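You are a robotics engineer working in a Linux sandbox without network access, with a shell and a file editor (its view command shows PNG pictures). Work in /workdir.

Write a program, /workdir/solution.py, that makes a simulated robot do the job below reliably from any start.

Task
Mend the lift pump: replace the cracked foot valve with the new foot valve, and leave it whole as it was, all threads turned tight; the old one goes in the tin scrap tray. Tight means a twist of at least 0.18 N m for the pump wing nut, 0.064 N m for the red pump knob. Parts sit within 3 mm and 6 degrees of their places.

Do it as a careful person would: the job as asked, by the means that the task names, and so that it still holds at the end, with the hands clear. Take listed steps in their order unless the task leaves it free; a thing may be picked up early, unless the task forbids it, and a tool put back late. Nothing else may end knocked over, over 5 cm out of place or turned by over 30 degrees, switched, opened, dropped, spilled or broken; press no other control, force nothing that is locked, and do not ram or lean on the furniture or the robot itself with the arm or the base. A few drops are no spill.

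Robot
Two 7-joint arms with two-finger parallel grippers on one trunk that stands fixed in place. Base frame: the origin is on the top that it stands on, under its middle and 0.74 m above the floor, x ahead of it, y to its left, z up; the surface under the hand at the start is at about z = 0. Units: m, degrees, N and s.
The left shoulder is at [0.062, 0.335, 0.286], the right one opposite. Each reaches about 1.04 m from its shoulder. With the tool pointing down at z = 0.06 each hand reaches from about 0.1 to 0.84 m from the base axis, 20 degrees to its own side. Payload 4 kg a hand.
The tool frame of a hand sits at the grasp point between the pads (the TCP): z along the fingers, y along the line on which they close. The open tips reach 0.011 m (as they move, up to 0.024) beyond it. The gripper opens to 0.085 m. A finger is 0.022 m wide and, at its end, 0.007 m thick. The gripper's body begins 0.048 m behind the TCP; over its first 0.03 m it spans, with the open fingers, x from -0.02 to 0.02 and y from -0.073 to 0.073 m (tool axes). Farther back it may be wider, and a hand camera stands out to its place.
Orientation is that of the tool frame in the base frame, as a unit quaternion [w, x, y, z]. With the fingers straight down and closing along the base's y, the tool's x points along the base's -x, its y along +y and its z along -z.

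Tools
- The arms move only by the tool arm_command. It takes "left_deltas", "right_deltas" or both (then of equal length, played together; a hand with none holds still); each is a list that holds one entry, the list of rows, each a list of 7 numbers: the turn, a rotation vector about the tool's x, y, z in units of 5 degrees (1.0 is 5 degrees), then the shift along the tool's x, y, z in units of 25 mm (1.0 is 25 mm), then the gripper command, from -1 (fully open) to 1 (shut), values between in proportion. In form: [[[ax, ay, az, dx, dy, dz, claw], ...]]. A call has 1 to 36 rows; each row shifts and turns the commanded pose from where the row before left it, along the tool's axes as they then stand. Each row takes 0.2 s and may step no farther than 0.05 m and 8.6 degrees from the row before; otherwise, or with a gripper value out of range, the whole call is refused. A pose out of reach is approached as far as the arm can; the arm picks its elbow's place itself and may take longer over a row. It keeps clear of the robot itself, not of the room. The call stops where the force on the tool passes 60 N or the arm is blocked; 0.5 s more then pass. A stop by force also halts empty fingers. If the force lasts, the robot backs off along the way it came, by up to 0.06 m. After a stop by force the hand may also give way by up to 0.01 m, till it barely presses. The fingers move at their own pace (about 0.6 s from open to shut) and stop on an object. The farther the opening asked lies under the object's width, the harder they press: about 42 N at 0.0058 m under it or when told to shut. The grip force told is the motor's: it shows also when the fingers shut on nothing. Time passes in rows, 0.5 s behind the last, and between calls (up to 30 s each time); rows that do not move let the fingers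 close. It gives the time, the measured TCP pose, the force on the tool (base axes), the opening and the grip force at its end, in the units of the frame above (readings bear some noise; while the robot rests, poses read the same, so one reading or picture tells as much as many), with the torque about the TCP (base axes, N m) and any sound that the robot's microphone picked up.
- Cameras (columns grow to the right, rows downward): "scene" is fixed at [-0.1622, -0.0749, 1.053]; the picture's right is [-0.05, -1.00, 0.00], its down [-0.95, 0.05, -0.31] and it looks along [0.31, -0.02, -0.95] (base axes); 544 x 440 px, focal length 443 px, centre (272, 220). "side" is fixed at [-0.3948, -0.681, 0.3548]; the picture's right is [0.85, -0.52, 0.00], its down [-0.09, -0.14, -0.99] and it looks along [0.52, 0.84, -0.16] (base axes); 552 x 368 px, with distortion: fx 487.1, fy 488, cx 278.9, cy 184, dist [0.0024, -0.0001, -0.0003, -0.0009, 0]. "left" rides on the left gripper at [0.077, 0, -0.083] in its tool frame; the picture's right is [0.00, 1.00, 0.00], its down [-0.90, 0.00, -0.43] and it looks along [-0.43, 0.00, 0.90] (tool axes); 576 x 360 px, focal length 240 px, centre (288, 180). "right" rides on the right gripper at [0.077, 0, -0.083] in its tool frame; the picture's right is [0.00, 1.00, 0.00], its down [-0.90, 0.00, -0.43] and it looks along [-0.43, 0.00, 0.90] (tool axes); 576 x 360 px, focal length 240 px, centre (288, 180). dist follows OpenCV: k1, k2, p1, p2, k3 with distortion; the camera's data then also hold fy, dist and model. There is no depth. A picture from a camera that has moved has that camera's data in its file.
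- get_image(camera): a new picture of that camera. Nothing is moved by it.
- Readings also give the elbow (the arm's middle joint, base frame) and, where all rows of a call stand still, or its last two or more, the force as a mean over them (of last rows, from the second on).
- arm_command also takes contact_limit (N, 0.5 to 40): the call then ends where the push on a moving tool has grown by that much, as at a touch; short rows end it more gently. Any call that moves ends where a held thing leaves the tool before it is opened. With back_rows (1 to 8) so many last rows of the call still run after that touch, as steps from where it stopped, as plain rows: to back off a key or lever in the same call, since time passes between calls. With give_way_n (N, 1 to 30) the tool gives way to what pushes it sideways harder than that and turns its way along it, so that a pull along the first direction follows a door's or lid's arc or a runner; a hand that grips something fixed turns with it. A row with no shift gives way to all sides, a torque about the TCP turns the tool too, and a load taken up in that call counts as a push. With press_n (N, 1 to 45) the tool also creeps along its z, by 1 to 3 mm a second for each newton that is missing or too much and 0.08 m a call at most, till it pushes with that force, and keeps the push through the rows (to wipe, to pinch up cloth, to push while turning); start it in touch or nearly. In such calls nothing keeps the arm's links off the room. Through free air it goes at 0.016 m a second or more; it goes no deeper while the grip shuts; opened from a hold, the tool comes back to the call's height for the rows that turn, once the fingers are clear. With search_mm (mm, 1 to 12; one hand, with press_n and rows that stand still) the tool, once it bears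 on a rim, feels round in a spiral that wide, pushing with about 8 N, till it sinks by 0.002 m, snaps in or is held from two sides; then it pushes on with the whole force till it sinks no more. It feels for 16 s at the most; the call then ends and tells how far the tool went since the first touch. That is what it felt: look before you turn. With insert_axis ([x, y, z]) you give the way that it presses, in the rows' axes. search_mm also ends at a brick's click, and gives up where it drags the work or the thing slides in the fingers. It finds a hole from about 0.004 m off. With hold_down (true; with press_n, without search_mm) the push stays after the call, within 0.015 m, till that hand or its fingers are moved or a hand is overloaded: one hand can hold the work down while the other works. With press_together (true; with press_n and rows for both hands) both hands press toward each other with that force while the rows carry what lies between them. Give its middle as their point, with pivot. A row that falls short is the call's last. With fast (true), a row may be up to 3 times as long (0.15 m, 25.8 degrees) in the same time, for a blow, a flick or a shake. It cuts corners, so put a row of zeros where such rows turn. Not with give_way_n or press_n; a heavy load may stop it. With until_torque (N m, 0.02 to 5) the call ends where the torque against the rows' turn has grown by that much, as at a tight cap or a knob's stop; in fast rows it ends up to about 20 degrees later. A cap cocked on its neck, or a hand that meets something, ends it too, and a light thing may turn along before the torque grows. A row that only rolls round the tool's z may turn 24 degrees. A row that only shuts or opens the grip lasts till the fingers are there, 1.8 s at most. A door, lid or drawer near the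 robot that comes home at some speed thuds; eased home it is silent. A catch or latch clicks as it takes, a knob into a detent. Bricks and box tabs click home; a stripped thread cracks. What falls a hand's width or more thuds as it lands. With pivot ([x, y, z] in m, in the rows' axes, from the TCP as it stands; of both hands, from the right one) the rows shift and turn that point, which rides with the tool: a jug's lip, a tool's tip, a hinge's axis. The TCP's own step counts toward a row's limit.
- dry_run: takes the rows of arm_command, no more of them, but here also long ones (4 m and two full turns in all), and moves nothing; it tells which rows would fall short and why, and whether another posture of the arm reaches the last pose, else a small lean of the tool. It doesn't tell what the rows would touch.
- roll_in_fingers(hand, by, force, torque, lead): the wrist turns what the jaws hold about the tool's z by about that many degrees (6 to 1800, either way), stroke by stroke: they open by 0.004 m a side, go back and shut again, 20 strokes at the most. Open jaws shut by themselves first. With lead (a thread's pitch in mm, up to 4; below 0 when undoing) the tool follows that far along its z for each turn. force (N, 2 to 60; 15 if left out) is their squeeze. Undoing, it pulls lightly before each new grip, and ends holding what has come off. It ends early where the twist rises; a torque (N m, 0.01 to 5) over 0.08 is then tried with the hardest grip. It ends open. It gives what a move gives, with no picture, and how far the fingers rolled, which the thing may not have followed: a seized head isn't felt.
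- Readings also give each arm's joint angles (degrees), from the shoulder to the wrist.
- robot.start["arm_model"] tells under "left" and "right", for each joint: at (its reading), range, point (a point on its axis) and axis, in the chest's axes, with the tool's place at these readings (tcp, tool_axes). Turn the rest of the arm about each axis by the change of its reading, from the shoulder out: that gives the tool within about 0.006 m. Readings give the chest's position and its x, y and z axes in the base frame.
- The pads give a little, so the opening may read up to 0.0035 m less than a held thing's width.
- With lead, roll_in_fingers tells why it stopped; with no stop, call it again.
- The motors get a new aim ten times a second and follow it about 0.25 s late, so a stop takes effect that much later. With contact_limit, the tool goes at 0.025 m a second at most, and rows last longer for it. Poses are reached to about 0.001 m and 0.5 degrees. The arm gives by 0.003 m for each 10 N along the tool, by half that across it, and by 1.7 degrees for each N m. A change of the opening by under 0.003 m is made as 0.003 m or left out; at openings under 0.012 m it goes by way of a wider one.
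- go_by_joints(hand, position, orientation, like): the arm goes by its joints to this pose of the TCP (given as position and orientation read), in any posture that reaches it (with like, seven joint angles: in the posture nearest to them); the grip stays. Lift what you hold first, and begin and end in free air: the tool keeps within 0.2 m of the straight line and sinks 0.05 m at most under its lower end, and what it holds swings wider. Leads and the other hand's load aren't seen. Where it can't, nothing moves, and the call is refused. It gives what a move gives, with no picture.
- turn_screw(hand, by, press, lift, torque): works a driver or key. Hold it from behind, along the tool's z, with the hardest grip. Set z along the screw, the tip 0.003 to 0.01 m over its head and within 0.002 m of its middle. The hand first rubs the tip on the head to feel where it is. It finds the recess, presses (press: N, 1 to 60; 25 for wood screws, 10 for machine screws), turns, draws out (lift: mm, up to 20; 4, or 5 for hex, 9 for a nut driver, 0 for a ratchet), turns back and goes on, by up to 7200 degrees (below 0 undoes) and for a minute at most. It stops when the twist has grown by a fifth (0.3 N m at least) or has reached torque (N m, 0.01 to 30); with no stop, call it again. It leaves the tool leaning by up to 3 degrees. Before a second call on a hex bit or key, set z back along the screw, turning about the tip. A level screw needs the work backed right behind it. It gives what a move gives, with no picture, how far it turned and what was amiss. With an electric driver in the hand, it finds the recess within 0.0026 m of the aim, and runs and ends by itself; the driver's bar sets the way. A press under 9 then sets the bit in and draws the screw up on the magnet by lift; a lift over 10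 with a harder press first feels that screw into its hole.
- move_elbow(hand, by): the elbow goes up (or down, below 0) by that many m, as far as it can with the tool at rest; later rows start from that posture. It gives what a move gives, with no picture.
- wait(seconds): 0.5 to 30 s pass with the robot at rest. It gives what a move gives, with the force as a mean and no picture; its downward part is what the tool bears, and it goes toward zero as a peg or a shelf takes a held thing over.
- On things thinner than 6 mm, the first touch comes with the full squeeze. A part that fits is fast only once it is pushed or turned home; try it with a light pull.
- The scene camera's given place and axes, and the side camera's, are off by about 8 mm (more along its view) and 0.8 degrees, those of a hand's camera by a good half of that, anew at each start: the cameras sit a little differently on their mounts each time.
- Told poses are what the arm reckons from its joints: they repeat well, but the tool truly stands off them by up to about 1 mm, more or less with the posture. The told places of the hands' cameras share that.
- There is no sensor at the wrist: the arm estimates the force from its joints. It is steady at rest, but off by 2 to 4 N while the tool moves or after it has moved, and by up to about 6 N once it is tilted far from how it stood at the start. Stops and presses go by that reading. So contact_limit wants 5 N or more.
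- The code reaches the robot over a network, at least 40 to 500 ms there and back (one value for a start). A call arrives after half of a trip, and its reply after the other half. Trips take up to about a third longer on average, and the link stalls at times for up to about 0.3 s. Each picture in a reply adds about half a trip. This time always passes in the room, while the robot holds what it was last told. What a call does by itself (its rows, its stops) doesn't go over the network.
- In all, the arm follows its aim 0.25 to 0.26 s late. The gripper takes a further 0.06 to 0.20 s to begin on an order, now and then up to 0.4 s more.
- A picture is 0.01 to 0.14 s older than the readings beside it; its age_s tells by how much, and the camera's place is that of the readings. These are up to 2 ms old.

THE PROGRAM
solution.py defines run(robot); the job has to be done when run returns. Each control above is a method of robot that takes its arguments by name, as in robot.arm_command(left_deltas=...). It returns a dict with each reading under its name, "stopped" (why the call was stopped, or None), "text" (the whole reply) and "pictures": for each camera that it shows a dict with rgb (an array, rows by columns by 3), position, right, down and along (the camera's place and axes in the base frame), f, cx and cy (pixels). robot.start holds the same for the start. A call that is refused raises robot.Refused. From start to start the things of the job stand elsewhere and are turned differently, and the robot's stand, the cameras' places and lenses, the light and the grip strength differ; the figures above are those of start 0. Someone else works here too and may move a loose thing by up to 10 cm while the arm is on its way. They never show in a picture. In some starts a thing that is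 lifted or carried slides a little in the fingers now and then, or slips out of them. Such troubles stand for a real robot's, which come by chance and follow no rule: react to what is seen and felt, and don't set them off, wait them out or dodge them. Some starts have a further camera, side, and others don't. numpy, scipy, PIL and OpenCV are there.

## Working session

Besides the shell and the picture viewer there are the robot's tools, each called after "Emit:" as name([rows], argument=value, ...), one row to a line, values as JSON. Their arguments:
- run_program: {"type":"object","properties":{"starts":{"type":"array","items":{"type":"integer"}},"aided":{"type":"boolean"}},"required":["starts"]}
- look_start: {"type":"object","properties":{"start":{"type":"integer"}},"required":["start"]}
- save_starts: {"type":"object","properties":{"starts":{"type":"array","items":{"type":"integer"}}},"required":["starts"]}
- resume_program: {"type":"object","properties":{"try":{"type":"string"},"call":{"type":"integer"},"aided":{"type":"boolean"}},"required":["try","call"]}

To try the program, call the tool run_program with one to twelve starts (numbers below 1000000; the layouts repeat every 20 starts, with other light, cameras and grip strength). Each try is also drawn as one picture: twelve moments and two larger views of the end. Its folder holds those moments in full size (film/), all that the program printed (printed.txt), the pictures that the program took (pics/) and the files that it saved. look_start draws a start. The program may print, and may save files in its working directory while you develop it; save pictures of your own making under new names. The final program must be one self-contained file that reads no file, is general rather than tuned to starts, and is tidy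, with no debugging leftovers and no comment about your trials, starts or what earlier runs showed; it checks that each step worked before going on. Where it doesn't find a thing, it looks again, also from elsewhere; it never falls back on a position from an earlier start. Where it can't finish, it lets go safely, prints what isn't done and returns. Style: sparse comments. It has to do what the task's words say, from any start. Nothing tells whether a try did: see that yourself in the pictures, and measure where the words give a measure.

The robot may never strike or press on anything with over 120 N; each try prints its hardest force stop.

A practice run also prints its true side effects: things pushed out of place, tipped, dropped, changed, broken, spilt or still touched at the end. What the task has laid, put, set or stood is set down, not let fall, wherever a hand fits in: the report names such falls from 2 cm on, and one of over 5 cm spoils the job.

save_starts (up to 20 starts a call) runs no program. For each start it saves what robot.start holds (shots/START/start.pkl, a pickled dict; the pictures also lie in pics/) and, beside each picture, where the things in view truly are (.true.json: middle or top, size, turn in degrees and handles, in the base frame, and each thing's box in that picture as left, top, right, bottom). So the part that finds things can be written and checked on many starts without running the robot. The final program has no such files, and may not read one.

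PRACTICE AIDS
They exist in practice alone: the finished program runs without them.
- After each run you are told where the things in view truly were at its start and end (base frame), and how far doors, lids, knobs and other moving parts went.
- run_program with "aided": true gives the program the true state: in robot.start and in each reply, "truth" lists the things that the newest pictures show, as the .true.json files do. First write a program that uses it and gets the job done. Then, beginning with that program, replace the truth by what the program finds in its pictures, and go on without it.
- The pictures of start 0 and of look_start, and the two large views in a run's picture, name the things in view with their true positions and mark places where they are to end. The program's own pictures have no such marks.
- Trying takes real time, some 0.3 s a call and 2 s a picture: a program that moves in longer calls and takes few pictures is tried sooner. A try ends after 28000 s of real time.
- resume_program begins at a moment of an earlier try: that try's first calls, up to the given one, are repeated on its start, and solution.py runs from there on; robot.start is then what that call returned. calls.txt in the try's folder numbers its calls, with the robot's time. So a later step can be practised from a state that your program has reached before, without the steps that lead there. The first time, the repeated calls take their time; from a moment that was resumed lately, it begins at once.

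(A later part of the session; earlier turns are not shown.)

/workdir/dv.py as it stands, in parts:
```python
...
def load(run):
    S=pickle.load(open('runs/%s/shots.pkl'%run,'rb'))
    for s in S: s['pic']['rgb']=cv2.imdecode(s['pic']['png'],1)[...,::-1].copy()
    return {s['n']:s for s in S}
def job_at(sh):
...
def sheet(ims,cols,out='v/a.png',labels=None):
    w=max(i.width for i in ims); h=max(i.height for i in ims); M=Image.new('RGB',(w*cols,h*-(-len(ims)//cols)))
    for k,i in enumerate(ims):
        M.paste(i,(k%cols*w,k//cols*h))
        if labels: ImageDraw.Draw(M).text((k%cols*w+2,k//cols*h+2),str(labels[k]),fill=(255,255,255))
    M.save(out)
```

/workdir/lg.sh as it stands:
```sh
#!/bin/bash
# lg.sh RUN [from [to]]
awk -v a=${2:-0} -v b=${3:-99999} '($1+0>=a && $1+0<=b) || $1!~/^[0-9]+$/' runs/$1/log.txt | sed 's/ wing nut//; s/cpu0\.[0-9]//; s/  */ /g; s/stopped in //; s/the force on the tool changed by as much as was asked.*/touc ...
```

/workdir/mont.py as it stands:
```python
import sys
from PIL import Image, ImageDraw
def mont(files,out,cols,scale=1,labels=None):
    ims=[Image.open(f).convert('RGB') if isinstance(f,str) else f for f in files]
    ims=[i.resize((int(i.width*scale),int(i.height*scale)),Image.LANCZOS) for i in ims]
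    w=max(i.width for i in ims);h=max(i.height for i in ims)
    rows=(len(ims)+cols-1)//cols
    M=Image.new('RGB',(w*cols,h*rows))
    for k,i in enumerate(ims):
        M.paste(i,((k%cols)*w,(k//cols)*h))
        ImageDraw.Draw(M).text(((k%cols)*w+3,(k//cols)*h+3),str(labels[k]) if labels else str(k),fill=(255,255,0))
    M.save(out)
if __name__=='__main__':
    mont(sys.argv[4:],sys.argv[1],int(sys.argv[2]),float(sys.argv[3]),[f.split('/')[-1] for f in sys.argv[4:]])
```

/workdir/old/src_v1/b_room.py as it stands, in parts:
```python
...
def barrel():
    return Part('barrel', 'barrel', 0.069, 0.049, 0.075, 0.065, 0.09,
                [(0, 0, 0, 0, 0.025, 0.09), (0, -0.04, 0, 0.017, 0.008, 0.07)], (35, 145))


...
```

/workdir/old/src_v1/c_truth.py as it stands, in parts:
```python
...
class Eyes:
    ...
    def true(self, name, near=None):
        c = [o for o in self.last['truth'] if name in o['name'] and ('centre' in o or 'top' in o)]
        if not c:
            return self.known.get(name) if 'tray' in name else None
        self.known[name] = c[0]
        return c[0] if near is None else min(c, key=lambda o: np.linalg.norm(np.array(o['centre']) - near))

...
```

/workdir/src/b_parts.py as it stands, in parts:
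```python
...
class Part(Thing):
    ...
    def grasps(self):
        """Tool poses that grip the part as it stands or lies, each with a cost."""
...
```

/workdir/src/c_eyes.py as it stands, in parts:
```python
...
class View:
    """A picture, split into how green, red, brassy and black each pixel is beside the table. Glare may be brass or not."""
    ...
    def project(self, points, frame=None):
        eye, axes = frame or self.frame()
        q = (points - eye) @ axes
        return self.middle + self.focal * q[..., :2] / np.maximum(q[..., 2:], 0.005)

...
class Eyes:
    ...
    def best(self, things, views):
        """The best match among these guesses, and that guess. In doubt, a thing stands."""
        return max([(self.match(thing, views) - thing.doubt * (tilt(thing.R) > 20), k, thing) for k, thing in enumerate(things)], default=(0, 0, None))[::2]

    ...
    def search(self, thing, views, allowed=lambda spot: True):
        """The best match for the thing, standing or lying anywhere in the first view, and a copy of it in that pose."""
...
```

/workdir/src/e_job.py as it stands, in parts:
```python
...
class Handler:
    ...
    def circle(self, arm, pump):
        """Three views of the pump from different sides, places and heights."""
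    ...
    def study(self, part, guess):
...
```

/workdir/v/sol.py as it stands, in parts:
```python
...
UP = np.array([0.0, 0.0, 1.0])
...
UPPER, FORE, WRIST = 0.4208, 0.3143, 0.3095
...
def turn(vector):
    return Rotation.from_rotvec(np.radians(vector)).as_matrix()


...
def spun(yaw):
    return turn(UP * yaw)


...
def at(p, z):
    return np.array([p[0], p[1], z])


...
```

Emit:
run_program(starts=[2,5,8,12,7,11,3,13], aided=true)

```text
start 2: the program ran to its end; ended at 277 s after 157 calls; force stops 0; side effects: none; picture: runs/035_start2/film.png
truly, at the start (base frame, m): new foot valve middle [0.287, -0.381, 0.011], turned 31.0 degrees; pump barrel middle [0.19, 0.005, 0.075], turned -90.0 degrees; pump plunger middle [0.21, 0.005, 0.119], turned -90.0 degrees; white rod guide middle [0.21, 0.005, 0.123], turned -90.0 degrees; pump cover middle [0.21, 0.005, 0.142], turned -90.0 degrees; pump wing nut middle [0.21, 0.061, 0.153], turned -90.0 degrees; pump wing nut middle [0.21, -0.051, 0.153], turned -90.0 degrees; red pump knob middle [0.21, 0.005, 0.195], turned -90.0 degrees; tin scrap tray top [0.115, 0.208, 0.004], turned -97.0 degrees; leaflet middle [0.529, -0.124, 0.133], turned -94.0 degrees
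truly, at the end (base frame, m): new foot valve middle [0.287, -0.381, 0.011], turned 31.0 degrees; pump barrel middle [0.321, -0.172, 0.045], turned -156.0 degrees; pump plunger middle [0.361, 0.155, 0.067], turned -91.0 degrees; white rod guide middle [0.36, 0.156, 0.03], turned -90.0 degrees; pump cover middle [0.36, 0.155, 0.049], turned -90.0 degrees; pump wing nut middle [0.329, -0.084, 0.011], turned -59.0 degrees; pump wing nut middle [0.33, 0.005, 0.011], turned -60.0 degrees; red pump knob middle [0.361, 0.155, 0.143], turned -91.0 degrees; cracked foot valve middle [0.21, 0.005, 0.041], turned -90.0 degrees; tin scrap tray top [0.115, 0.208, 0.004], turned -97.0 degrees; leaflet middle [0.529, -0.124, 0.133], turned -94.0 degrees
Trying again: test drop
Stopped, as test over. Not done: put the cracked valve in the tray; put in the new valve; put in the barrel; put on the plunger and cover; tighten the first wing nut; tighten the second wing nut; take the hand away.

start 5: the program ran to its end; ended at 322 s after 166 calls; force stops 0; side effects: none; picture: runs/035_start5/film.png
truly, at the start (base frame, m): new foot valve middle [0.063, -0.11, 0.011], turned -47.0 degrees; pump barrel middle [0.19, 0.005, 0.075], turned -90.0 degrees; pump plunger middle [0.21, 0.005, 0.119], turned -90.0 degrees; white rod guide middle [0.21, 0.005, 0.123], turned -90.0 degrees; pump cover middle [0.21, 0.005, 0.142], turned -90.0 degrees; pump wing nut middle [0.21, 0.061, 0.153], turned -90.0 degrees; pump wing nut middle [0.21, -0.051, 0.153], turned -90.0 degrees; red pump knob middle [0.21, 0.005, 0.195], turned -90.0 degrees; tin scrap tray top [0.16, 0.197, 0.004], turned -58.0 degrees; leaflet middle [0.505, 0.006, 0.133], turned -97.0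 degrees; tin scrap tray middle [0.16, 0.197, 0.012], turned -58.0 degrees
truly, at the end (base frame, m): new foot valve middle [0.063, -0.11, 0.011], turned -47.0 degrees; pump barrel middle [0.376, -0.292, 0.045], turned 174.0 degrees; pump plunger middle [0.33, 0.2, 0.067], turned -20.0 degrees; white rod guide middle [0.331, 0.2, 0.03], turned -21.0 degrees; pump cover middle [0.331, 0.201, 0.049], turned -18.0 degrees; pump wing nut middle [0.331, -0.011, 0.011], turned -59.0 degrees; pump wing nut middle [0.33, 0.065, 0.011], turned -44.0 degrees; red pump knob middle [0.33, 0.2, 0.143], turned -20.0 degrees; cracked foot valve middle [0.21, 0.005, 0.041], turned -90.0 degrees; tin scrap tray top [0.16, 0.197, 0.004], turned -58.0 degrees
Trying again: test drop
Stopped, as test over. Not done: put the cracked valve in the tray; put in the new valve; put in the barrel; put on the plunger and cover; tighten the first wing nut; tighten the second wing nut; take the hand away.

start 8: the program ran to its end; ended at 315 s after 170 calls; force stops 0; side effects: none; picture: runs/035_start8/film.png
truly, at the start (base frame, m): new foot valve middle [0.23, -0.228, 0.011], turned -1.0 degrees; pump barrel middle [0.24, 0.155, 0.075], turned -90.0 degrees; pump plunger middle [0.26, 0.155, 0.119], turned -90.0 degrees; white rod guide middle [0.26, 0.155, 0.123], turned -90.0 degrees; pump cover middle [0.26, 0.155, 0.142], turned -90.0 degrees; pump wing nut middle [0.26, 0.211, 0.153], turned -90.0 degrees; pump wing nut middle [0.26, 0.099, 0.153], turned -90.0 degrees; red pump knob middle [0.26, 0.155, 0.195], turned -90.0 degrees; tin scrap tray top [0.271, 0.398, 0.004], turned -69.0 degrees; leaflet middle [0.561, 0.188, 0.133], turned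 -84.0 degrees; tin scrap tray middle [0.271, 0.398, 0.012], turned -69.0 degrees
truly, at the end (base frame, m): new foot valve middle [0.23, -0.228, 0.011], turned -1.0 degrees; pump barrel middle [0.379, -0.089, 0.045], turned -127.0 degrees; pump plunger middle [0.262, -0.058, 0.067], turned -122.0 degrees; white rod guide middle [0.261, -0.058, 0.03], turned -121.0 degrees; pump cover middle [0.261, -0.058, 0.049], turned -121.0 degrees; pump wing nut middle [0.38, 0.079, 0.011], turned -120.0 degrees; pump wing nut middle [0.381, 0.154, 0.011], turned -135.0 degrees; red pump knob middle [0.262, -0.058, 0.143], turned -122.0 degrees; cracked foot valve middle [0.26, 0.155, 0.041], turned -90.0 degrees; tin scrap tray top [0.271, 0.398, 0.004], turned -69.0 degrees
Trying again: the first wing nut slipped out
Trying again: test drop
Stopped, as test over. Not done: put the cracked valve in the tray; put in the new valve; put in the barrel; put on the plunger and cover; tighten the first wing nut; tighten the second wing nut; take the hand away.

start 12: the program ran to its end; ended at 275 s after 167 calls; force stops 0; side effects: none; picture: runs/035_start12/film.png
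truly, at the start (base frame, m): new foot valve middle [0.275, -0.266, 0.011], turned -162.0 degrees; pump barrel middle [0.19, 0.005, 0.075], turned -90.0 degrees; pump plunger middle [0.21, 0.005, 0.119], turned -90.0 degrees; white rod guide middle [0.21, 0.005, 0.123], turned -90.0 degrees; pump cover middle [0.21, 0.005, 0.142], turned -90.0 degrees; pump wing nut middle [0.21, 0.061, 0.153], turned -90.0 degrees; pump wing nut middle [0.21, -0.051, 0.153], turned -90.0 degrees; red pump knob middle [0.21, 0.005, 0.195], turned -90.0 degrees; tin scrap tray top [0.164, 0.176, 0.004], turned -77.0 degrees; leaflet middle [0.572, -0.074, 0.133], turned -96.0 degrees
truly, at the end (base frame, m): new foot valve middle [0.275, -0.266, 0.011], turned -162.0 degrees; pump barrel middle [0.347, -0.161, 0.045], turned -141.0 degrees; pump plunger middle [0.374, 0.11, 0.067], turned -37.0 degrees; white rod guide middle [0.375, 0.109, 0.03], turned -35.0 degrees; pump cover middle [0.375, 0.11, 0.049], turned -32.0 degrees; pump wing nut middle [0.331, -0.07, 0.011], turned -137.0 degrees; pump wing nut middle [0.331, 0.005, 0.011], turned 178.0 degrees; red pump knob middle [0.374, 0.11, 0.143], turned -37.0 degrees; cracked foot valve middle [0.21, 0.005, 0.041], turned -90.0 degrees; tin scrap tray top [0.164, 0.176, 0.004], turned -77.0 degrees; leaflet middle [0.572, -0.074, 0.133], turned -96.0 degrees
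Trying again: test drop
Stopped, as test over. Not done: put the cracked valve in the tray; put in the new valve; put in the barrel; put on the plunger and cover; tighten the first wing nut; tighten the second wing nut; take the hand away.

start 7: the program ran to its end; ended at 246 s after 139 calls; force stops 0; side effects: none; picture: runs/035_start7/film.png
truly, at the start (base frame, m): new foot valve middle [0.543, 0.237, 0.011], turned -44.0 degrees; pump barrel middle [0.455, 0.11, 0.075], turned -180.0 degrees; pump plunger middle [0.455, 0.09, 0.119], turned 180.0 degrees; pump cover middle [0.455, 0.09, 0.142], turned -180.0 degrees; pump wing nut middle [0.511, 0.09, 0.153], turned -180.0 degrees; pump wing nut middle [0.399, 0.09, 0.153], turned -180.0 degrees; red pump knob middle [0.455, 0.09, 0.195], turned 180.0 degrees; tin scrap tray top [0.634, 0.019, 0.004], turned 171.0 degrees; leaflet middle [0.47, -0.231, 0.133], turned 178.0 degrees; tin scrap tray middle [0.634, 0.019, 0.012], turned 171.0 degrees
truly, at the end (base frame, m): new foot valve middle [0.543, 0.237, 0.011], turned -44.0 degrees; pump barrel middle [0.652, 0.199, 0.045], turned 175.0 degrees; pump plunger middle [0.246, 0.089, 0.067], turned 168.0 degrees; pump cover middle [0.246, 0.089, 0.049], turned 165.0 degrees; pump wing nut middle [0.396, 0.208, 0.011], turned -93.0 degrees; pump wing nut middle [0.454, -0.032, 0.011], turned -154.0 degrees; red pump knob middle [0.246, 0.089, 0.143], turned 168.0 degrees; cracked foot valve middle [0.455, 0.09, 0.041], turned -180.0 degrees; tin scrap tray top [0.634, 0.019, 0.004], turned 171.0 degrees
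Trying again: test drop
Stopped, as test over. Not done: put the cracked valve in the tray; put in the new valve; put in the barrel; put on the plunger and cover; tighten the first wing nut; tighten the second wing nut; take the hand away.

start 11: the program ran to its end; ended at 266 s after 158 calls; force stops 7, the hardest at 68 N; side effects: none; picture: runs/035_start11/film.png
truly, at the start (base frame, m): new foot valve middle [0.166, -0.283, 0.011], turned 30.0 degrees; pump barrel middle [0.19, 0.005, 0.075], turned -90.0 degrees; pump plunger middle [0.21, 0.005, 0.119], turned -90.0 degrees; white rod guide middle [0.21, 0.005, 0.123], turned -90.0 degrees; pump cover middle [0.21, 0.005, 0.142], turned -90.0 degrees; pump wing nut middle [0.21, 0.061, 0.153], turned -90.0 degrees; pump wing nut middle [0.21, -0.051, 0.153], turned -90.0 degrees; red pump knob middle [0.21, 0.005, 0.195], turned -90.0 degrees; tin scrap tray top [0.259, 0.219, 0.004], turned -95.0 degrees; leaflet middle [0.5, -0.019, 0.133], turned -102.0 degrees; tin scrap tray middle [0.259, 0.219, 0.012], turned -95.0 degrees
truly, at the end (base frame, m): new foot valve middle [0.166, -0.283, 0.011], turned 30.0 degrees; pump barrel middle [0.635, -0.273, 0.019], turned 132.0 degrees; pump plunger middle [0.376, -0.34, 0.067], turned -150.0 degrees; white rod guide middle [0.375, -0.34, 0.03], turned -150.0 degrees; pump cover middle [0.375, -0.34, 0.049], turned -150.0 degrees; pump wing nut middle [0.33, 0.095, 0.011], turned -61.0 degrees; pump wing nut middle [0.33, 0.005, 0.011], turned -61.0 degrees; red pump knob middle [0.376, -0.34, 0.143], turned -150.0 degrees; cracked foot valve middle [0.21, 0.005, 0.041], turned -90.0 degrees; tin scrap tray top [0.259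, 0.219, 0.004], turned -95.0 degrees
Trying again: test drop
Trying again: the way was blocked: stopped in row 21 (right hand): the force on the tool passed its limit at 67 N (the readings are from after the stop); the commanded pose is now the measured one
Trying again: the way was blocked: stopped in row 5 (right hand): the force on the tool passed its limit at 68 N (the readings are from after the stop); the commanded pose is now the measured one
Trying again: the way was blocked: stopped in row 4 (right hand): the force on the tool passed its limit at 68 N (the readings are from after the stop); the commanded pose is now the measured one
Trying again: the way was blocked: stopped in row 4 (right hand): the force on the tool passed its limit at 64 N (the readings are from after the stop); the commanded pose is now the measured one
Trying again: the way was blocked: stopped in row 4 (right hand): the force on the tool passed its limit at 64 N (the readings are from after the stop); the commanded pose is now the measured one
Trying again: the way was blocked: stopped in row 5 (right hand): the force on the tool passed its limit at 64 N (the readings are from after the stop); the commanded pose is now the measured one
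Trying again: the way was blocked: stopped in row 4 (right hand): the force on the tool passed its limit at 65 N (the readings are from after the stop); the commanded pose is now the measured one
Stopped, as it went wrong too often. Not done: take off the barrel; put the cracked valve in the tray; put in the new valve; put in the barrel; put on the plunger and cover; tighten the first wing nut; tighten the second wing nut; take the hand away.

start 3: the program ran to its end; ended at 300 s after 154 calls; force stops 0; side effects: none; picture: runs/035_start3/film.png
truly, at the start (base frame, m): new foot valve middle [0.241, 0.221, 0.011], turned 2.0 degrees; pump barrel middle [0.455, 0.11, 0.075], turned -180.0 degrees; pump plunger middle [0.455, 0.09, 0.119], turned -180.0 degrees; white rod guide middle [0.455, 0.09, 0.123], turned -180.0 degrees; pump cover middle [0.455, 0.09, 0.142], turned -180.0 degrees; pump wing nut middle [0.511, 0.09, 0.153], turned -180.0 degrees; pump wing nut middle [0.399, 0.09, 0.153], turned -180.0 degrees; red pump knob middle [0.455, 0.09, 0.195], turned -180.0 degrees; tin scrap tray top [0.675, 0.173, 0.004], turned -170.0 degrees; leaflet middle [0.525, -0.305, 0.133], turned -174.0 degrees
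truly, at the end (base frame, m): new foot valve middle [0.241, 0.221, 0.011], turned 2.0 degrees; pump barrel middle [0.222, -0.196, 0.045], turned 86.0 degrees; pump plunger middle [0.531, 0.255, 0.067], turned -150.0 degrees; pump cover middle [0.531, 0.254, 0.049], turned -150.0 degrees; pump wing nut middle [0.396, 0.209, 0.011], turned -92.0 degrees; pump wing nut middle [0.501, 0.012, 0.011], turned 53.0 degrees; red pump knob middle [0.531, 0.255, 0.143], turned -150.0 degrees; cracked foot valve middle [0.455, 0.09, 0.041], turned -180.0 degrees; tin scrap tray top [0.675, 0.173, 0.004], turned -170.0 degrees
Trying again: test drop
Stopped, as test over. Not done: put the cracked valve in the tray; put in the new valve; put in the barrel; put on the plunger and cover; tighten the first wing nut; tighten the second wing nut; take the hand away.

start 13: the program ran to its end; ended at 282 s after 150 calls; force stops 0; side effects: none; picture: runs/035_start13/film.png
truly, at the start (base frame, m): new foot valve middle [0.243, -0.303, 0.011], turned 83.0 degrees; pump barrel middle [0.19, 0.055, 0.075], turned -90.0 degrees; pump plunger middle [0.21, 0.055, 0.119], turned -90.0 degrees; white rod guide middle [0.21, 0.055, 0.123], turned -90.0 degrees; pump cover middle [0.21, 0.055, 0.142], turned -90.0 degrees; pump wing nut middle [0.21, 0.111, 0.153], turned -90.0 degrees; pump wing nut middle [0.21, -0.001, 0.153], turned -90.0 degrees; red pump knob middle [0.21, 0.055, 0.195], turned -90.0 degrees; tin scrap tray top [0.255, 0.273, 0.004], turned -98.0 degrees; leaflet middle [0.512, -0.072, 0.133], turned -84.0 degrees; tin scrap tray middle [0.255, 0.273, 0.012], turned -98.0 degrees
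truly, at the end (base frame, m): new foot valve middle [0.243, -0.303, 0.011], turned 83.0 degrees; pump barrel middle [0.409, -0.342, 0.019], turned 112.0 degrees; pump plunger middle [0.301, -0.141, 0.067], turned -120.0 degrees; white rod guide middle [0.301, -0.141, 0.03], turned -120.0 degrees; pump cover middle [0.301, -0.141, 0.049], turned -120.0 degrees; pump wing nut middle [0.33, -0.02, 0.011], turned -136.0 degrees; pump wing nut middle [0.33, 0.054, 0.011], turned -137.0 degrees; red pump knob middle [0.301, -0.141, 0.143], turned -120.0 degrees; cracked foot valve middle [0.21, 0.055, 0.041], turned -90.0 degrees; tin scrap tray top [0.255, 0.273, 0.004], turned -98.0 degrees; leaflet middle [0.535, -0.048, 0.133], turned -77.0 degrees
Trying again: test drop
Stopped, as test over. Not done: put the cracked valve in the tray; put in the new valve; put in the barrel; put on the plunger and cover; tighten the first wing nut; tighten the second wing nut; take the hand away.
```

```bash
cd /workdir; for r in 11 13; do echo "=== $r"; W=135 ./lg.sh 035_start$r | sed -n '/TOPPLED/,/== step/p' | grep -v "hunt\|pull" | head -34; done
```

```text
=== 11
99 188s TOPPLED barrel
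102 192s recover | r g85.2 F[1 0 0] 
105 195s match 0.96 of 7 barrel
105 195s match 0.00 of 1 barrel
114 206s match 0.96 of 7 barrel
114 206s match 0.96 of 7 barrel
114 206s match 0.96 of 3 barrel
114 206s match 0.96 of 1 barrel
114 206s study 1.0 barrel [ 615.6 -317.8 24.1] y-156 t90 ERR [ 2. -1.1 -0.7] dy72.0 (true y132 t90) | r g85.2 F[ 1 -2 -1] cpu1.9
116 213s stop: row 21 (right): the force on the tool passed its limit at 67 N (the readings are from after the stop)
119 217s recover | r g85.2 F[ 1 -1 -2] 
121 219s stop: row 5 (right): the force on the tool passed its limit at 68 N (the readings are from after the stop)
124 224s recover | r g85.2 F[ 1 -1 1] 
126 226s stop: row 4 (right): the force on the tool passed its limit at 68 N (the readings are from after the stop)
129 230s recover | r g85.2 F[ 1 0 -2] 
131 232s stop: row 4 (right): the force on the tool passed its limit at 64 N (the readings are from after the stop)
134 236s recover | r g85.2 F[-1 0 0] 
136 238s stop: row 4 (right): the force on the tool passed its limit at 64 N (the readings are from after the stop)
139 242s recover | r g85.2 F[ 1 -1 -1] 
141 244s stop: row 5 (right): the force on the tool passed its limit at 64 N (the readings are from after the stop)
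144 249s recover | r g85.2 F[ 2 0 -1] 
146 250s stop: row 4 (right): the force on the tool passed its limit at 65 N (the readings are from after the stop)
149 254s recover | r g85.2 F[-1 -1 0] 
152 258s recover | r g85.2 F[ 0 0 -1] 
=== 13
98 201s TOPPLED barrel
101 205s recover | r g85.1 F[-1 -1 -1] 
104 209s MOVED? leaflet [0.512, -0.072, 0.133] -84.0 0 [0.535, -0.048, 0.133] -77.0 0
104 209s match 0.98 of 7 barrel
104 209s match 0.00 of 1 barrel
114 224s match 0.98 of 7 barrel
114 224s match 0.98 of 7 barrel
114 224s match 0.98 of 3 barrel
114 224s match 0.98 of 1 barrel
114 224s study 1.0 barrel [ 436.8 -340.9 25. ] y-173 t90 ERR [-1.5 0.2 -0. ] dy73.4 (true y114 t90) | r g85.1 F[ 0 -1 0] cpu2.0
117 231s match 0.99 of 1 barrel
117 231s examine 1.0 barrel [ 437.2 -340.6 25. ] y-173 t90 ERR [-0.9 0.2 -0. ] dy73.0 (true y114 t90) | r g75.2 F[-1 -2 -1] 
120 238s grip barrel [ 437.2 -340.6 25. ] y-173 t90 ERR [-0.9 0.2 -0. ] dy73.0 (true y114 t90) | r g49.7 F[ 0 -1 1] 
123 241s match 0.97 of 1 barrel
123 241s check_grip barrel [ 438.3 -340.9 178.8] y-173 t96 ERR [ 0.4 -0.5 -1.1] dy85.3 (true y102 t94) | r g49.7 F[ 0 -1 -6] 
126 244s match 0.97 of 1 barrel
126 244s check_grip barrel [ 374.3 -366.2 82.6] y178 t110 ERR [-0.6 0.3 -0.9] dy-67.8 (true y66 t106) | r g49.7 F[ 0 1 -4] 
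128 248s lower -0.0046 barrel [ 374.5 -366.2 47.2] y177 t108 ERR [ 0.4 0.2 -35.4] dy-69.0 (true y66 t106) | r g49.7 F[-1 -1 -3] 
130 250s release barrel [ 374.5 -366.2 0. ] y177 t0 ERR [-33.5 -8.7 -18. ] dy-69.0 (true y66 t106) | r g75.2 F[-2 -1 0] 
133 254s match 0.96 of 7 barrel
133 254s match 0.00 of 1 barrel
142 267s match 0.96 of 7 barrel
142 267s match 0.96 of 7 barrel
142 267s match 0.96 of 3 barrel
142 267s match 0.96 of 1 barrel
142 267s study 1.0 barrel [ 374.2 -375.8 24.5] y-176 t91 ERR [ 0.4 -0.2 -0.6] dy72.0 (true y112 t90) | r g85.1 F[-1 -1 -1] cpu2.1
142 267s == step 5 scrap
```

View /workdir/runs/035_start11/film.png

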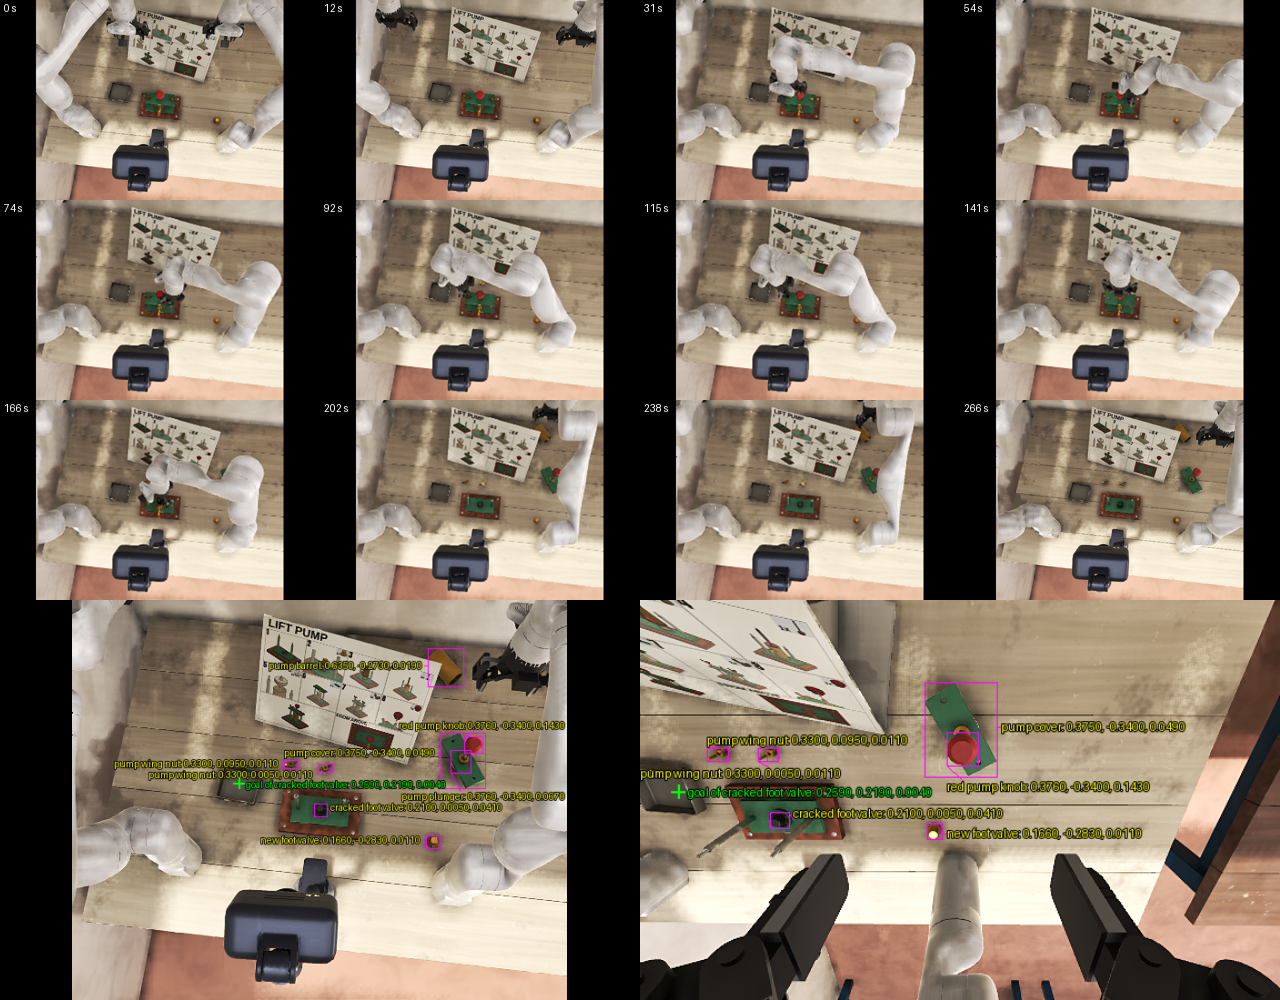

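```bash
cd /workdir; export OMP_NUM_THREADS=1 OPENBLAS_NUM_THREADS=1; cat > t16.py <<'EOF'
from dv import *
import json
S=load('035_start11'); job,v=job_at(S[114])
job.barrel.pose=np.array([.6156,-.3178,.0241]),spun(-156)@turn([0,0,0])
job.study.__func__
V=[job_at(S[n])[1] for n in (108,111,114)]
sc,g=job.eyes.search(job.barrel,V); job.barrel.pose=g.pose; job.barrel.seen=True
arm,p,R=job.best(job.arms,job.barrel.grasps(),.075,[job.barrel]); print(arm.side,p.round(3),R[:,2].round(2),'wrist',(p+UP*job.barrel.hover-WRIST*R[:,2]).round(3),'cam',(p+R@[.077,0,-.083]).round(3))
ims=[]
for s in (11,1,3,7,10,8,16,5,14):
    st=pickle.load(open('shots/%d/start.pkl'%s,'rb')); T={}
    for cam in('scene','side','left','right'):
        for o in json.load(open('shots/%d/pics/000_%s.true.json'%(s,cam)))['things']: T.setdefault(o['name'],o)
    c=T['pump cover']; P,Rr=at(c['centre'],0),spun(c['yaw'])
    vv=View(st['pictures']['scene'],np.zeros(6),[]); im=st['pictures']['scene']['rgb'].copy()
    for y,col in((.5,(255,0,0)),(.6,(0,255,0)),(.7,(0,0,255))):
        px=vv.project(P+np.array([(x,y,0) for x in np.linspace(-.9,.9,19)])@Rr.T)
        for q in px: cv2.circle(im,tuple(int(a) for a in q),2,col,-1)
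    ims.append(Image.fromarray(im).resize((420,340)))
sheet(ims,3,labels=(11,1,3,7,10,8,16,5,14))
EOF
python3 t16.py
```

```text
right [ 0.677 -0.263  0.036] [-0.16 -0.14 -0.98] wrist [ 0.726 -0.221  0.389] cam [ 0.747 -0.202  0.102]
```

View /workdir/v/a.png

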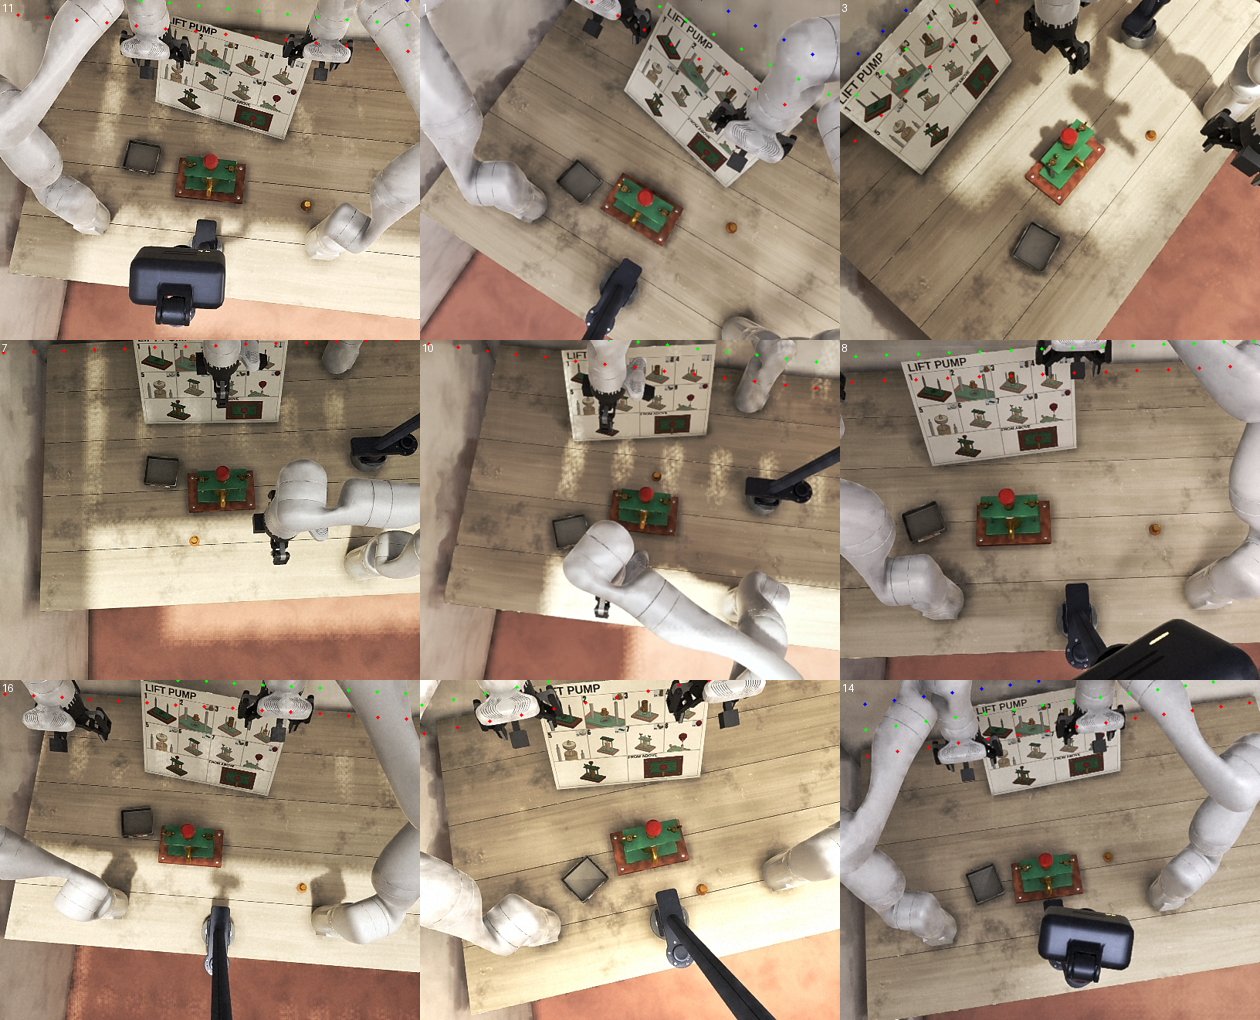

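```bash
cd /workdir; ls; wc -l src/*.py; cat build.py; cat src/a_base.py
```

```text
base.py
build.py
col.py
dbg.py
dims.pkl
dims.py
dv.py
e1.py
e2.py
e3.py
ed.py
ev.py
ev2.py
geo.py
hook_shoot.py
hook_tight.py
hook_topple.py
lay.py
lay2.py
lg.sh
lib0.py
mock.py
mockdev.py
mont.py
old
pics
runs
sh.py
shotlib.py
shots
solution.py
src
start0
summ.py
t1.py
t10.py
t11.py
t12.py
t13.py
t14.py
t15.py
t16.py
t2.py
t3.py
t4.py
t5.py
t6.py
t7.py
t8.py
t9.py
v
vis.py
  207 src/a_base.py
  252 src/b_parts.py
  238 src/c_eyes.py
  122 src/d_room.py
  620 src/e_job.py
  170 src/z_dev.py
 1609 total
"""build.py [final | dev [hookfile] | resume RUN STEP [hookfile]]"""
import sys, pickle, base64
a=sys.argv[1:] or ['final']
src=''.join(open('src/%s.py'%n).read() for n in('a_base','b_parts','c_eyes','d_room','e_job'))
if a[0]!='final':
    src+=open('src/z_dev.py').read()
    rest=a[1:]
    if a[0]=='resume':
        k=int(a[2]); n,blob=pickle.load(open('runs/%s/snaps.pkl'%a[1],'rb'))[k]; rest=a[3:]
        st={s+key:v for s in('left','right') for key,v in(('_orientation',[1,0,0,0]),('_position',[0,0,0]),('_wrist_force',[0,0,0]),('_finger_gap',0),('_joint angles',[0]*7),('_elbow',[0,0,0]))}; st['stopped']=None
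        src+='\nSNAP = %r\n'%((k,n,base64.b64encode(blob),st),); print('resume at call',n)
    for f in rest: src+='\n'+open(f).read()
open('solution.py','w').write(src); compile(src,'solution.py','exec')
"""Mends the lift pump: strips it, swaps the foot valve, and builds it up again with its wing nuts tight."""
import copy
import re
from itertools import chain, islice, product

import cv2
import numpy as np
from scipy.spatial.transform import Rotation

UP = np.array([0.0, 0.0, 1.0])
DOWN = np.diag([-1.0, 1.0, -1.0])
OPEN, TIP = 0.085, 0.024
UPPER, FORE, WRIST = 0.4208, 0.3143, 0.3095
NEAR, FAR = 0.25, 0.718
SHORT = 'the arm falls short'


class Failed(Exception):
    """A step that cannot be done."""


class Retry(Failed):
    """A step that went wrong and can be begun again."""


def turn(vector):
    return Rotation.from_rotvec(np.radians(vector)).as_matrix()


def turn_of(R):
    return np.degrees(Rotation.from_matrix(R).as_rotvec())


def spun(yaw):
    return turn(UP * yaw)


def upright(yaw, lean=0.0):
    return spun(yaw) @ DOWN @ turn([0, lean, 0])


def heading(deg):
    return np.array([np.cos(np.radians(deg)), np.sin(np.radians(deg)), 0.0])


def bearing(v):
    return float(np.degrees(np.arctan2(v[1], v[0])))


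def wrap(deg, span=360.0):
    return (deg + span / 2) % span - span / 2


def at(p, z):
    return np.array([p[0], p[1], z])


def apart(a, b):
    return float(np.hypot(a[0] - b[0], a[1] - b[1]))


def angle_of(cosine):
    return float(np.degrees(np.arccos(np.clip(cosine, -1, 1))))


def tilt(R):
    return angle_of(R[2, 2])


def yaw_lean(R):
    """Splits an orientation into a turn about the vertical and a following lean."""
    axis = np.cross(UP, R[:, 2])
    lean = axis / max(np.linalg.norm(axis), 1e-9) * tilt(R)
    return bearing((turn(-lean) @ R)[:, 0]), lean


def nearest_on(a, b, p):
    return a + (b - a) * np.clip((p - a) @ (b - a) / max((b - a) @ (b - a), 1e-12), 0, 1)


class Arm:
    """One arm. `aim` is the commanded pose, from which rows are reckoned; `p` and `R` are the measured one."""

    def __init__(self, robot, side):
        self.robot, self.side = robot, side
        self.sign = 1 if side == 'right' else -1
        self.shoulder = np.array([0.062, -0.335 * self.sign, 0.286])
        self.width, self.load, self.folded, self.calibrated = OPEN, None, False, False
        self.note(robot.start)
        self.aim, self.aim_R, self.free_moves, self.rows_done = self.p, self.R, 0, 0

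    def note(self, reply):
        w, x, y, z = reply[self.side + '_orientation']
        self.p, self.R = np.array(reply[self.side + '_position'], float), Rotation.from_quat([x, y, z, w]).as_matrix()
        self.force, self.gap, self.joints, self.elbow = (reply[self.side + key] for key in ('_wrist_force', '_finger_gap', '_joint angles', '_elbow'))
        if self.load:
            self.load.pose = self.load.pose_in(self.p, self.R)
        return reply['stopped']

    @property
    def yaw(self):
        return yaw_lean(self.R @ DOWN)[0]

    def roll(self, p, R):
        """The last joint's angle at this pose, with the elbow straight up."""
        return wrap(180 + self.sign * (yaw_lean(R @ DOWN)[0] - bearing(p - self.shoulder)))

    def posture(self, p, R):
        """The joint angles for this pose with the elbow straight up."""
        wrist = p - WRIST * R[:, 2] - self.shoulder
        far, out = np.linalg.norm(wrist), heading(bearing(wrist))
        upper = angle_of(wrist[2] / far) - angle_of((UPPER**2 + far**2 - FORE**2) / (2 * UPPER * far))
        elbow = 180 - angle_of((UPPER**2 + FORE**2 - far**2) / (2 * UPPER * FORE))
        axis = np.cross(UP, out)
        forearm = turn(axis * (upper + elbow)) @ UP
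        bend = np.copysign(angle_of(forearm @ R[:, 2]), np.cross(forearm, R[:, 2]) @ axis)
        return [self.sign * bearing(out), upper, 0, elbow, 0, bend, self.roll(p, R)]

    def within_reach(self, p, R):
        """The nearest place at this height, on the line from the shoulder, that the arm gets to."""
        wrist = p - WRIST * R[:, 2] - self.shoulder
        level = np.hypot(*wrist[:2])
        return p + heading(bearing(wrist)) * (np.clip(level, NEAR, np.sqrt(max(FAR**2 - wrist[2]**2, NEAR**2))) - level)

    def reaches(self, p, R):
        return apart(self.within_reach(p, R), p) < 1e-6 and abs(self.posture(p, R)[5]) < 113 and abs(self.roll(p, R)) < 160

    def rows(self, stops, step):
        """Rows through the stops (place, orientation, opening), each with the pose that it aims at."""
        p, R, out = self.aim, self.aim_R, []
        for goal, goal_R, width in stops:
            p0, R0, spin = p, R, turn_of(R.T @ goal_R)
            n = max(1, int(np.ceil(max(np.linalg.norm(goal - p) / step, np.linalg.norm(spin) / 8.3) - 0.01)))
            for k in range(1, n + 1):
                shift = np.round(R.T @ (p0 + (goal - p0) * k / n - p), 4)
                twist = np.round(turn_of(R.T @ R0 @ turn(spin * k / n)), 1)
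                p, R = p + R @ shift, R @ turn(twist)
                out.append(([*map(float, twist / 5), *map(float, shift / 0.025), float(1 - 2 * width / OPEN)], p, R, width))
        return out

    def follow(self, stops, step=0.045, rehearse=False, **options):
        """Moves through the stops; returns why the move was cut short, or None."""
        rows = self.rows(stops, step)
        for first in range(0, len(rows), 36):
            part = rows[first:first + 36]
            deltas = {self.side + '_deltas': [[row[0] for row in part]]}
            if rehearse and self.side + ' hand would fall short' in self.robot.dry_run(**deltas):
                return SHORT
            why = self.note(self.robot.arm_command(**deltas, **options))
            last = re.search(r'row (\d+)', why or '')
            n = min(int(last.group(1)), len(part)) if last else len(part)
            line = [self.aim] + [row[1] for row in part]
            _, self.aim, self.aim_R, self.width = part[n - 1]
            self.rows_done = first + n
            if why and "on the row's line" in why:
                near = [nearest_on(line[i - 1], line[i], self.p) for i in range(max(1, n - 3), n + 1)]
                self.aim, self.free_moves = min(near, key=lambda q: np.linalg.norm(q - self.p)), 0
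            elif why or 'press_n' in options:
                self.aim, self.aim_R, self.free_moves = self.p, self.R, 0
            elif np.linalg.norm(self.p - self.aim) > 0.012:
                self.aim, self.aim_R, self.free_moves, why = self.p, self.R, 0, SHORT
            self.mind_load(why)
            if why:
                return why
        return None

    def mind_load(self, why):
        if self.load and (self.gap < 0.002 or 'left the tool' in (why or '')):
            part, self.load = self.load, None
            part.held, part.seen = None, False
            raise Retry('the %s slipped out' % part.name)

    def go(self, p=None, R=None, width=None, **options):
        return self.follow([(self.aim if p is None else p, self.aim_R if R is None else R,
                             self.width if width is None else width)], **options)

    def settle(self):
        """In free air: draws the reckoned aim toward the measured pose, and keeps the elbow up."""
        self.free_moves += 1
        gain = max(1 / self.free_moves, 0.2)
        self.aim, self.aim_R = self.aim + gain * (self.p - self.aim), turn(gain * turn_of(self.R @ self.aim_R.T)) @ self.aim_R
        sag = self.shoulder[2] + UPPER * np.cos(np.radians(self.posture(self.p, self.R)[1])) - self.elbow[2]
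        if sag > 0.04:
            self.mind_load(self.note(self.robot.move_elbow(hand=self.side, by=float(sag))))

    def swing(self, p, R):
        x, y, z, w = map(float, Rotation.from_matrix(R).as_quat())
        why = self.note(self.robot.go_by_joints(hand=self.side, position=[*map(float, p)], orientation=[w, x, y, z],
                                                like=[*map(float, self.posture(p, R))]))
        self.aim, self.aim_R, self.free_moves = (self.p, self.R, 0) if why else (p, R, 4)
        self.mind_load(why)
        if why:
            raise Retry('the arm was stopped: ' + why)

    # The arm folds and unfolds straight ahead of its shoulder, so that the elbow never swings out sideways.
    @property
    def ready(self):
        return at(self.shoulder + [0.33, 0, 0], 0.40), upright(180)

    def fold(self):
        R = upright(180, 65)
        self.swing(at(self.shoulder + [0.14, 0, 0], 0.74) + WRIST * R[:, 2], R)
        self.folded = True

    def unfold(self):
        self.swing(*self.ready)
        self.folded = False
```

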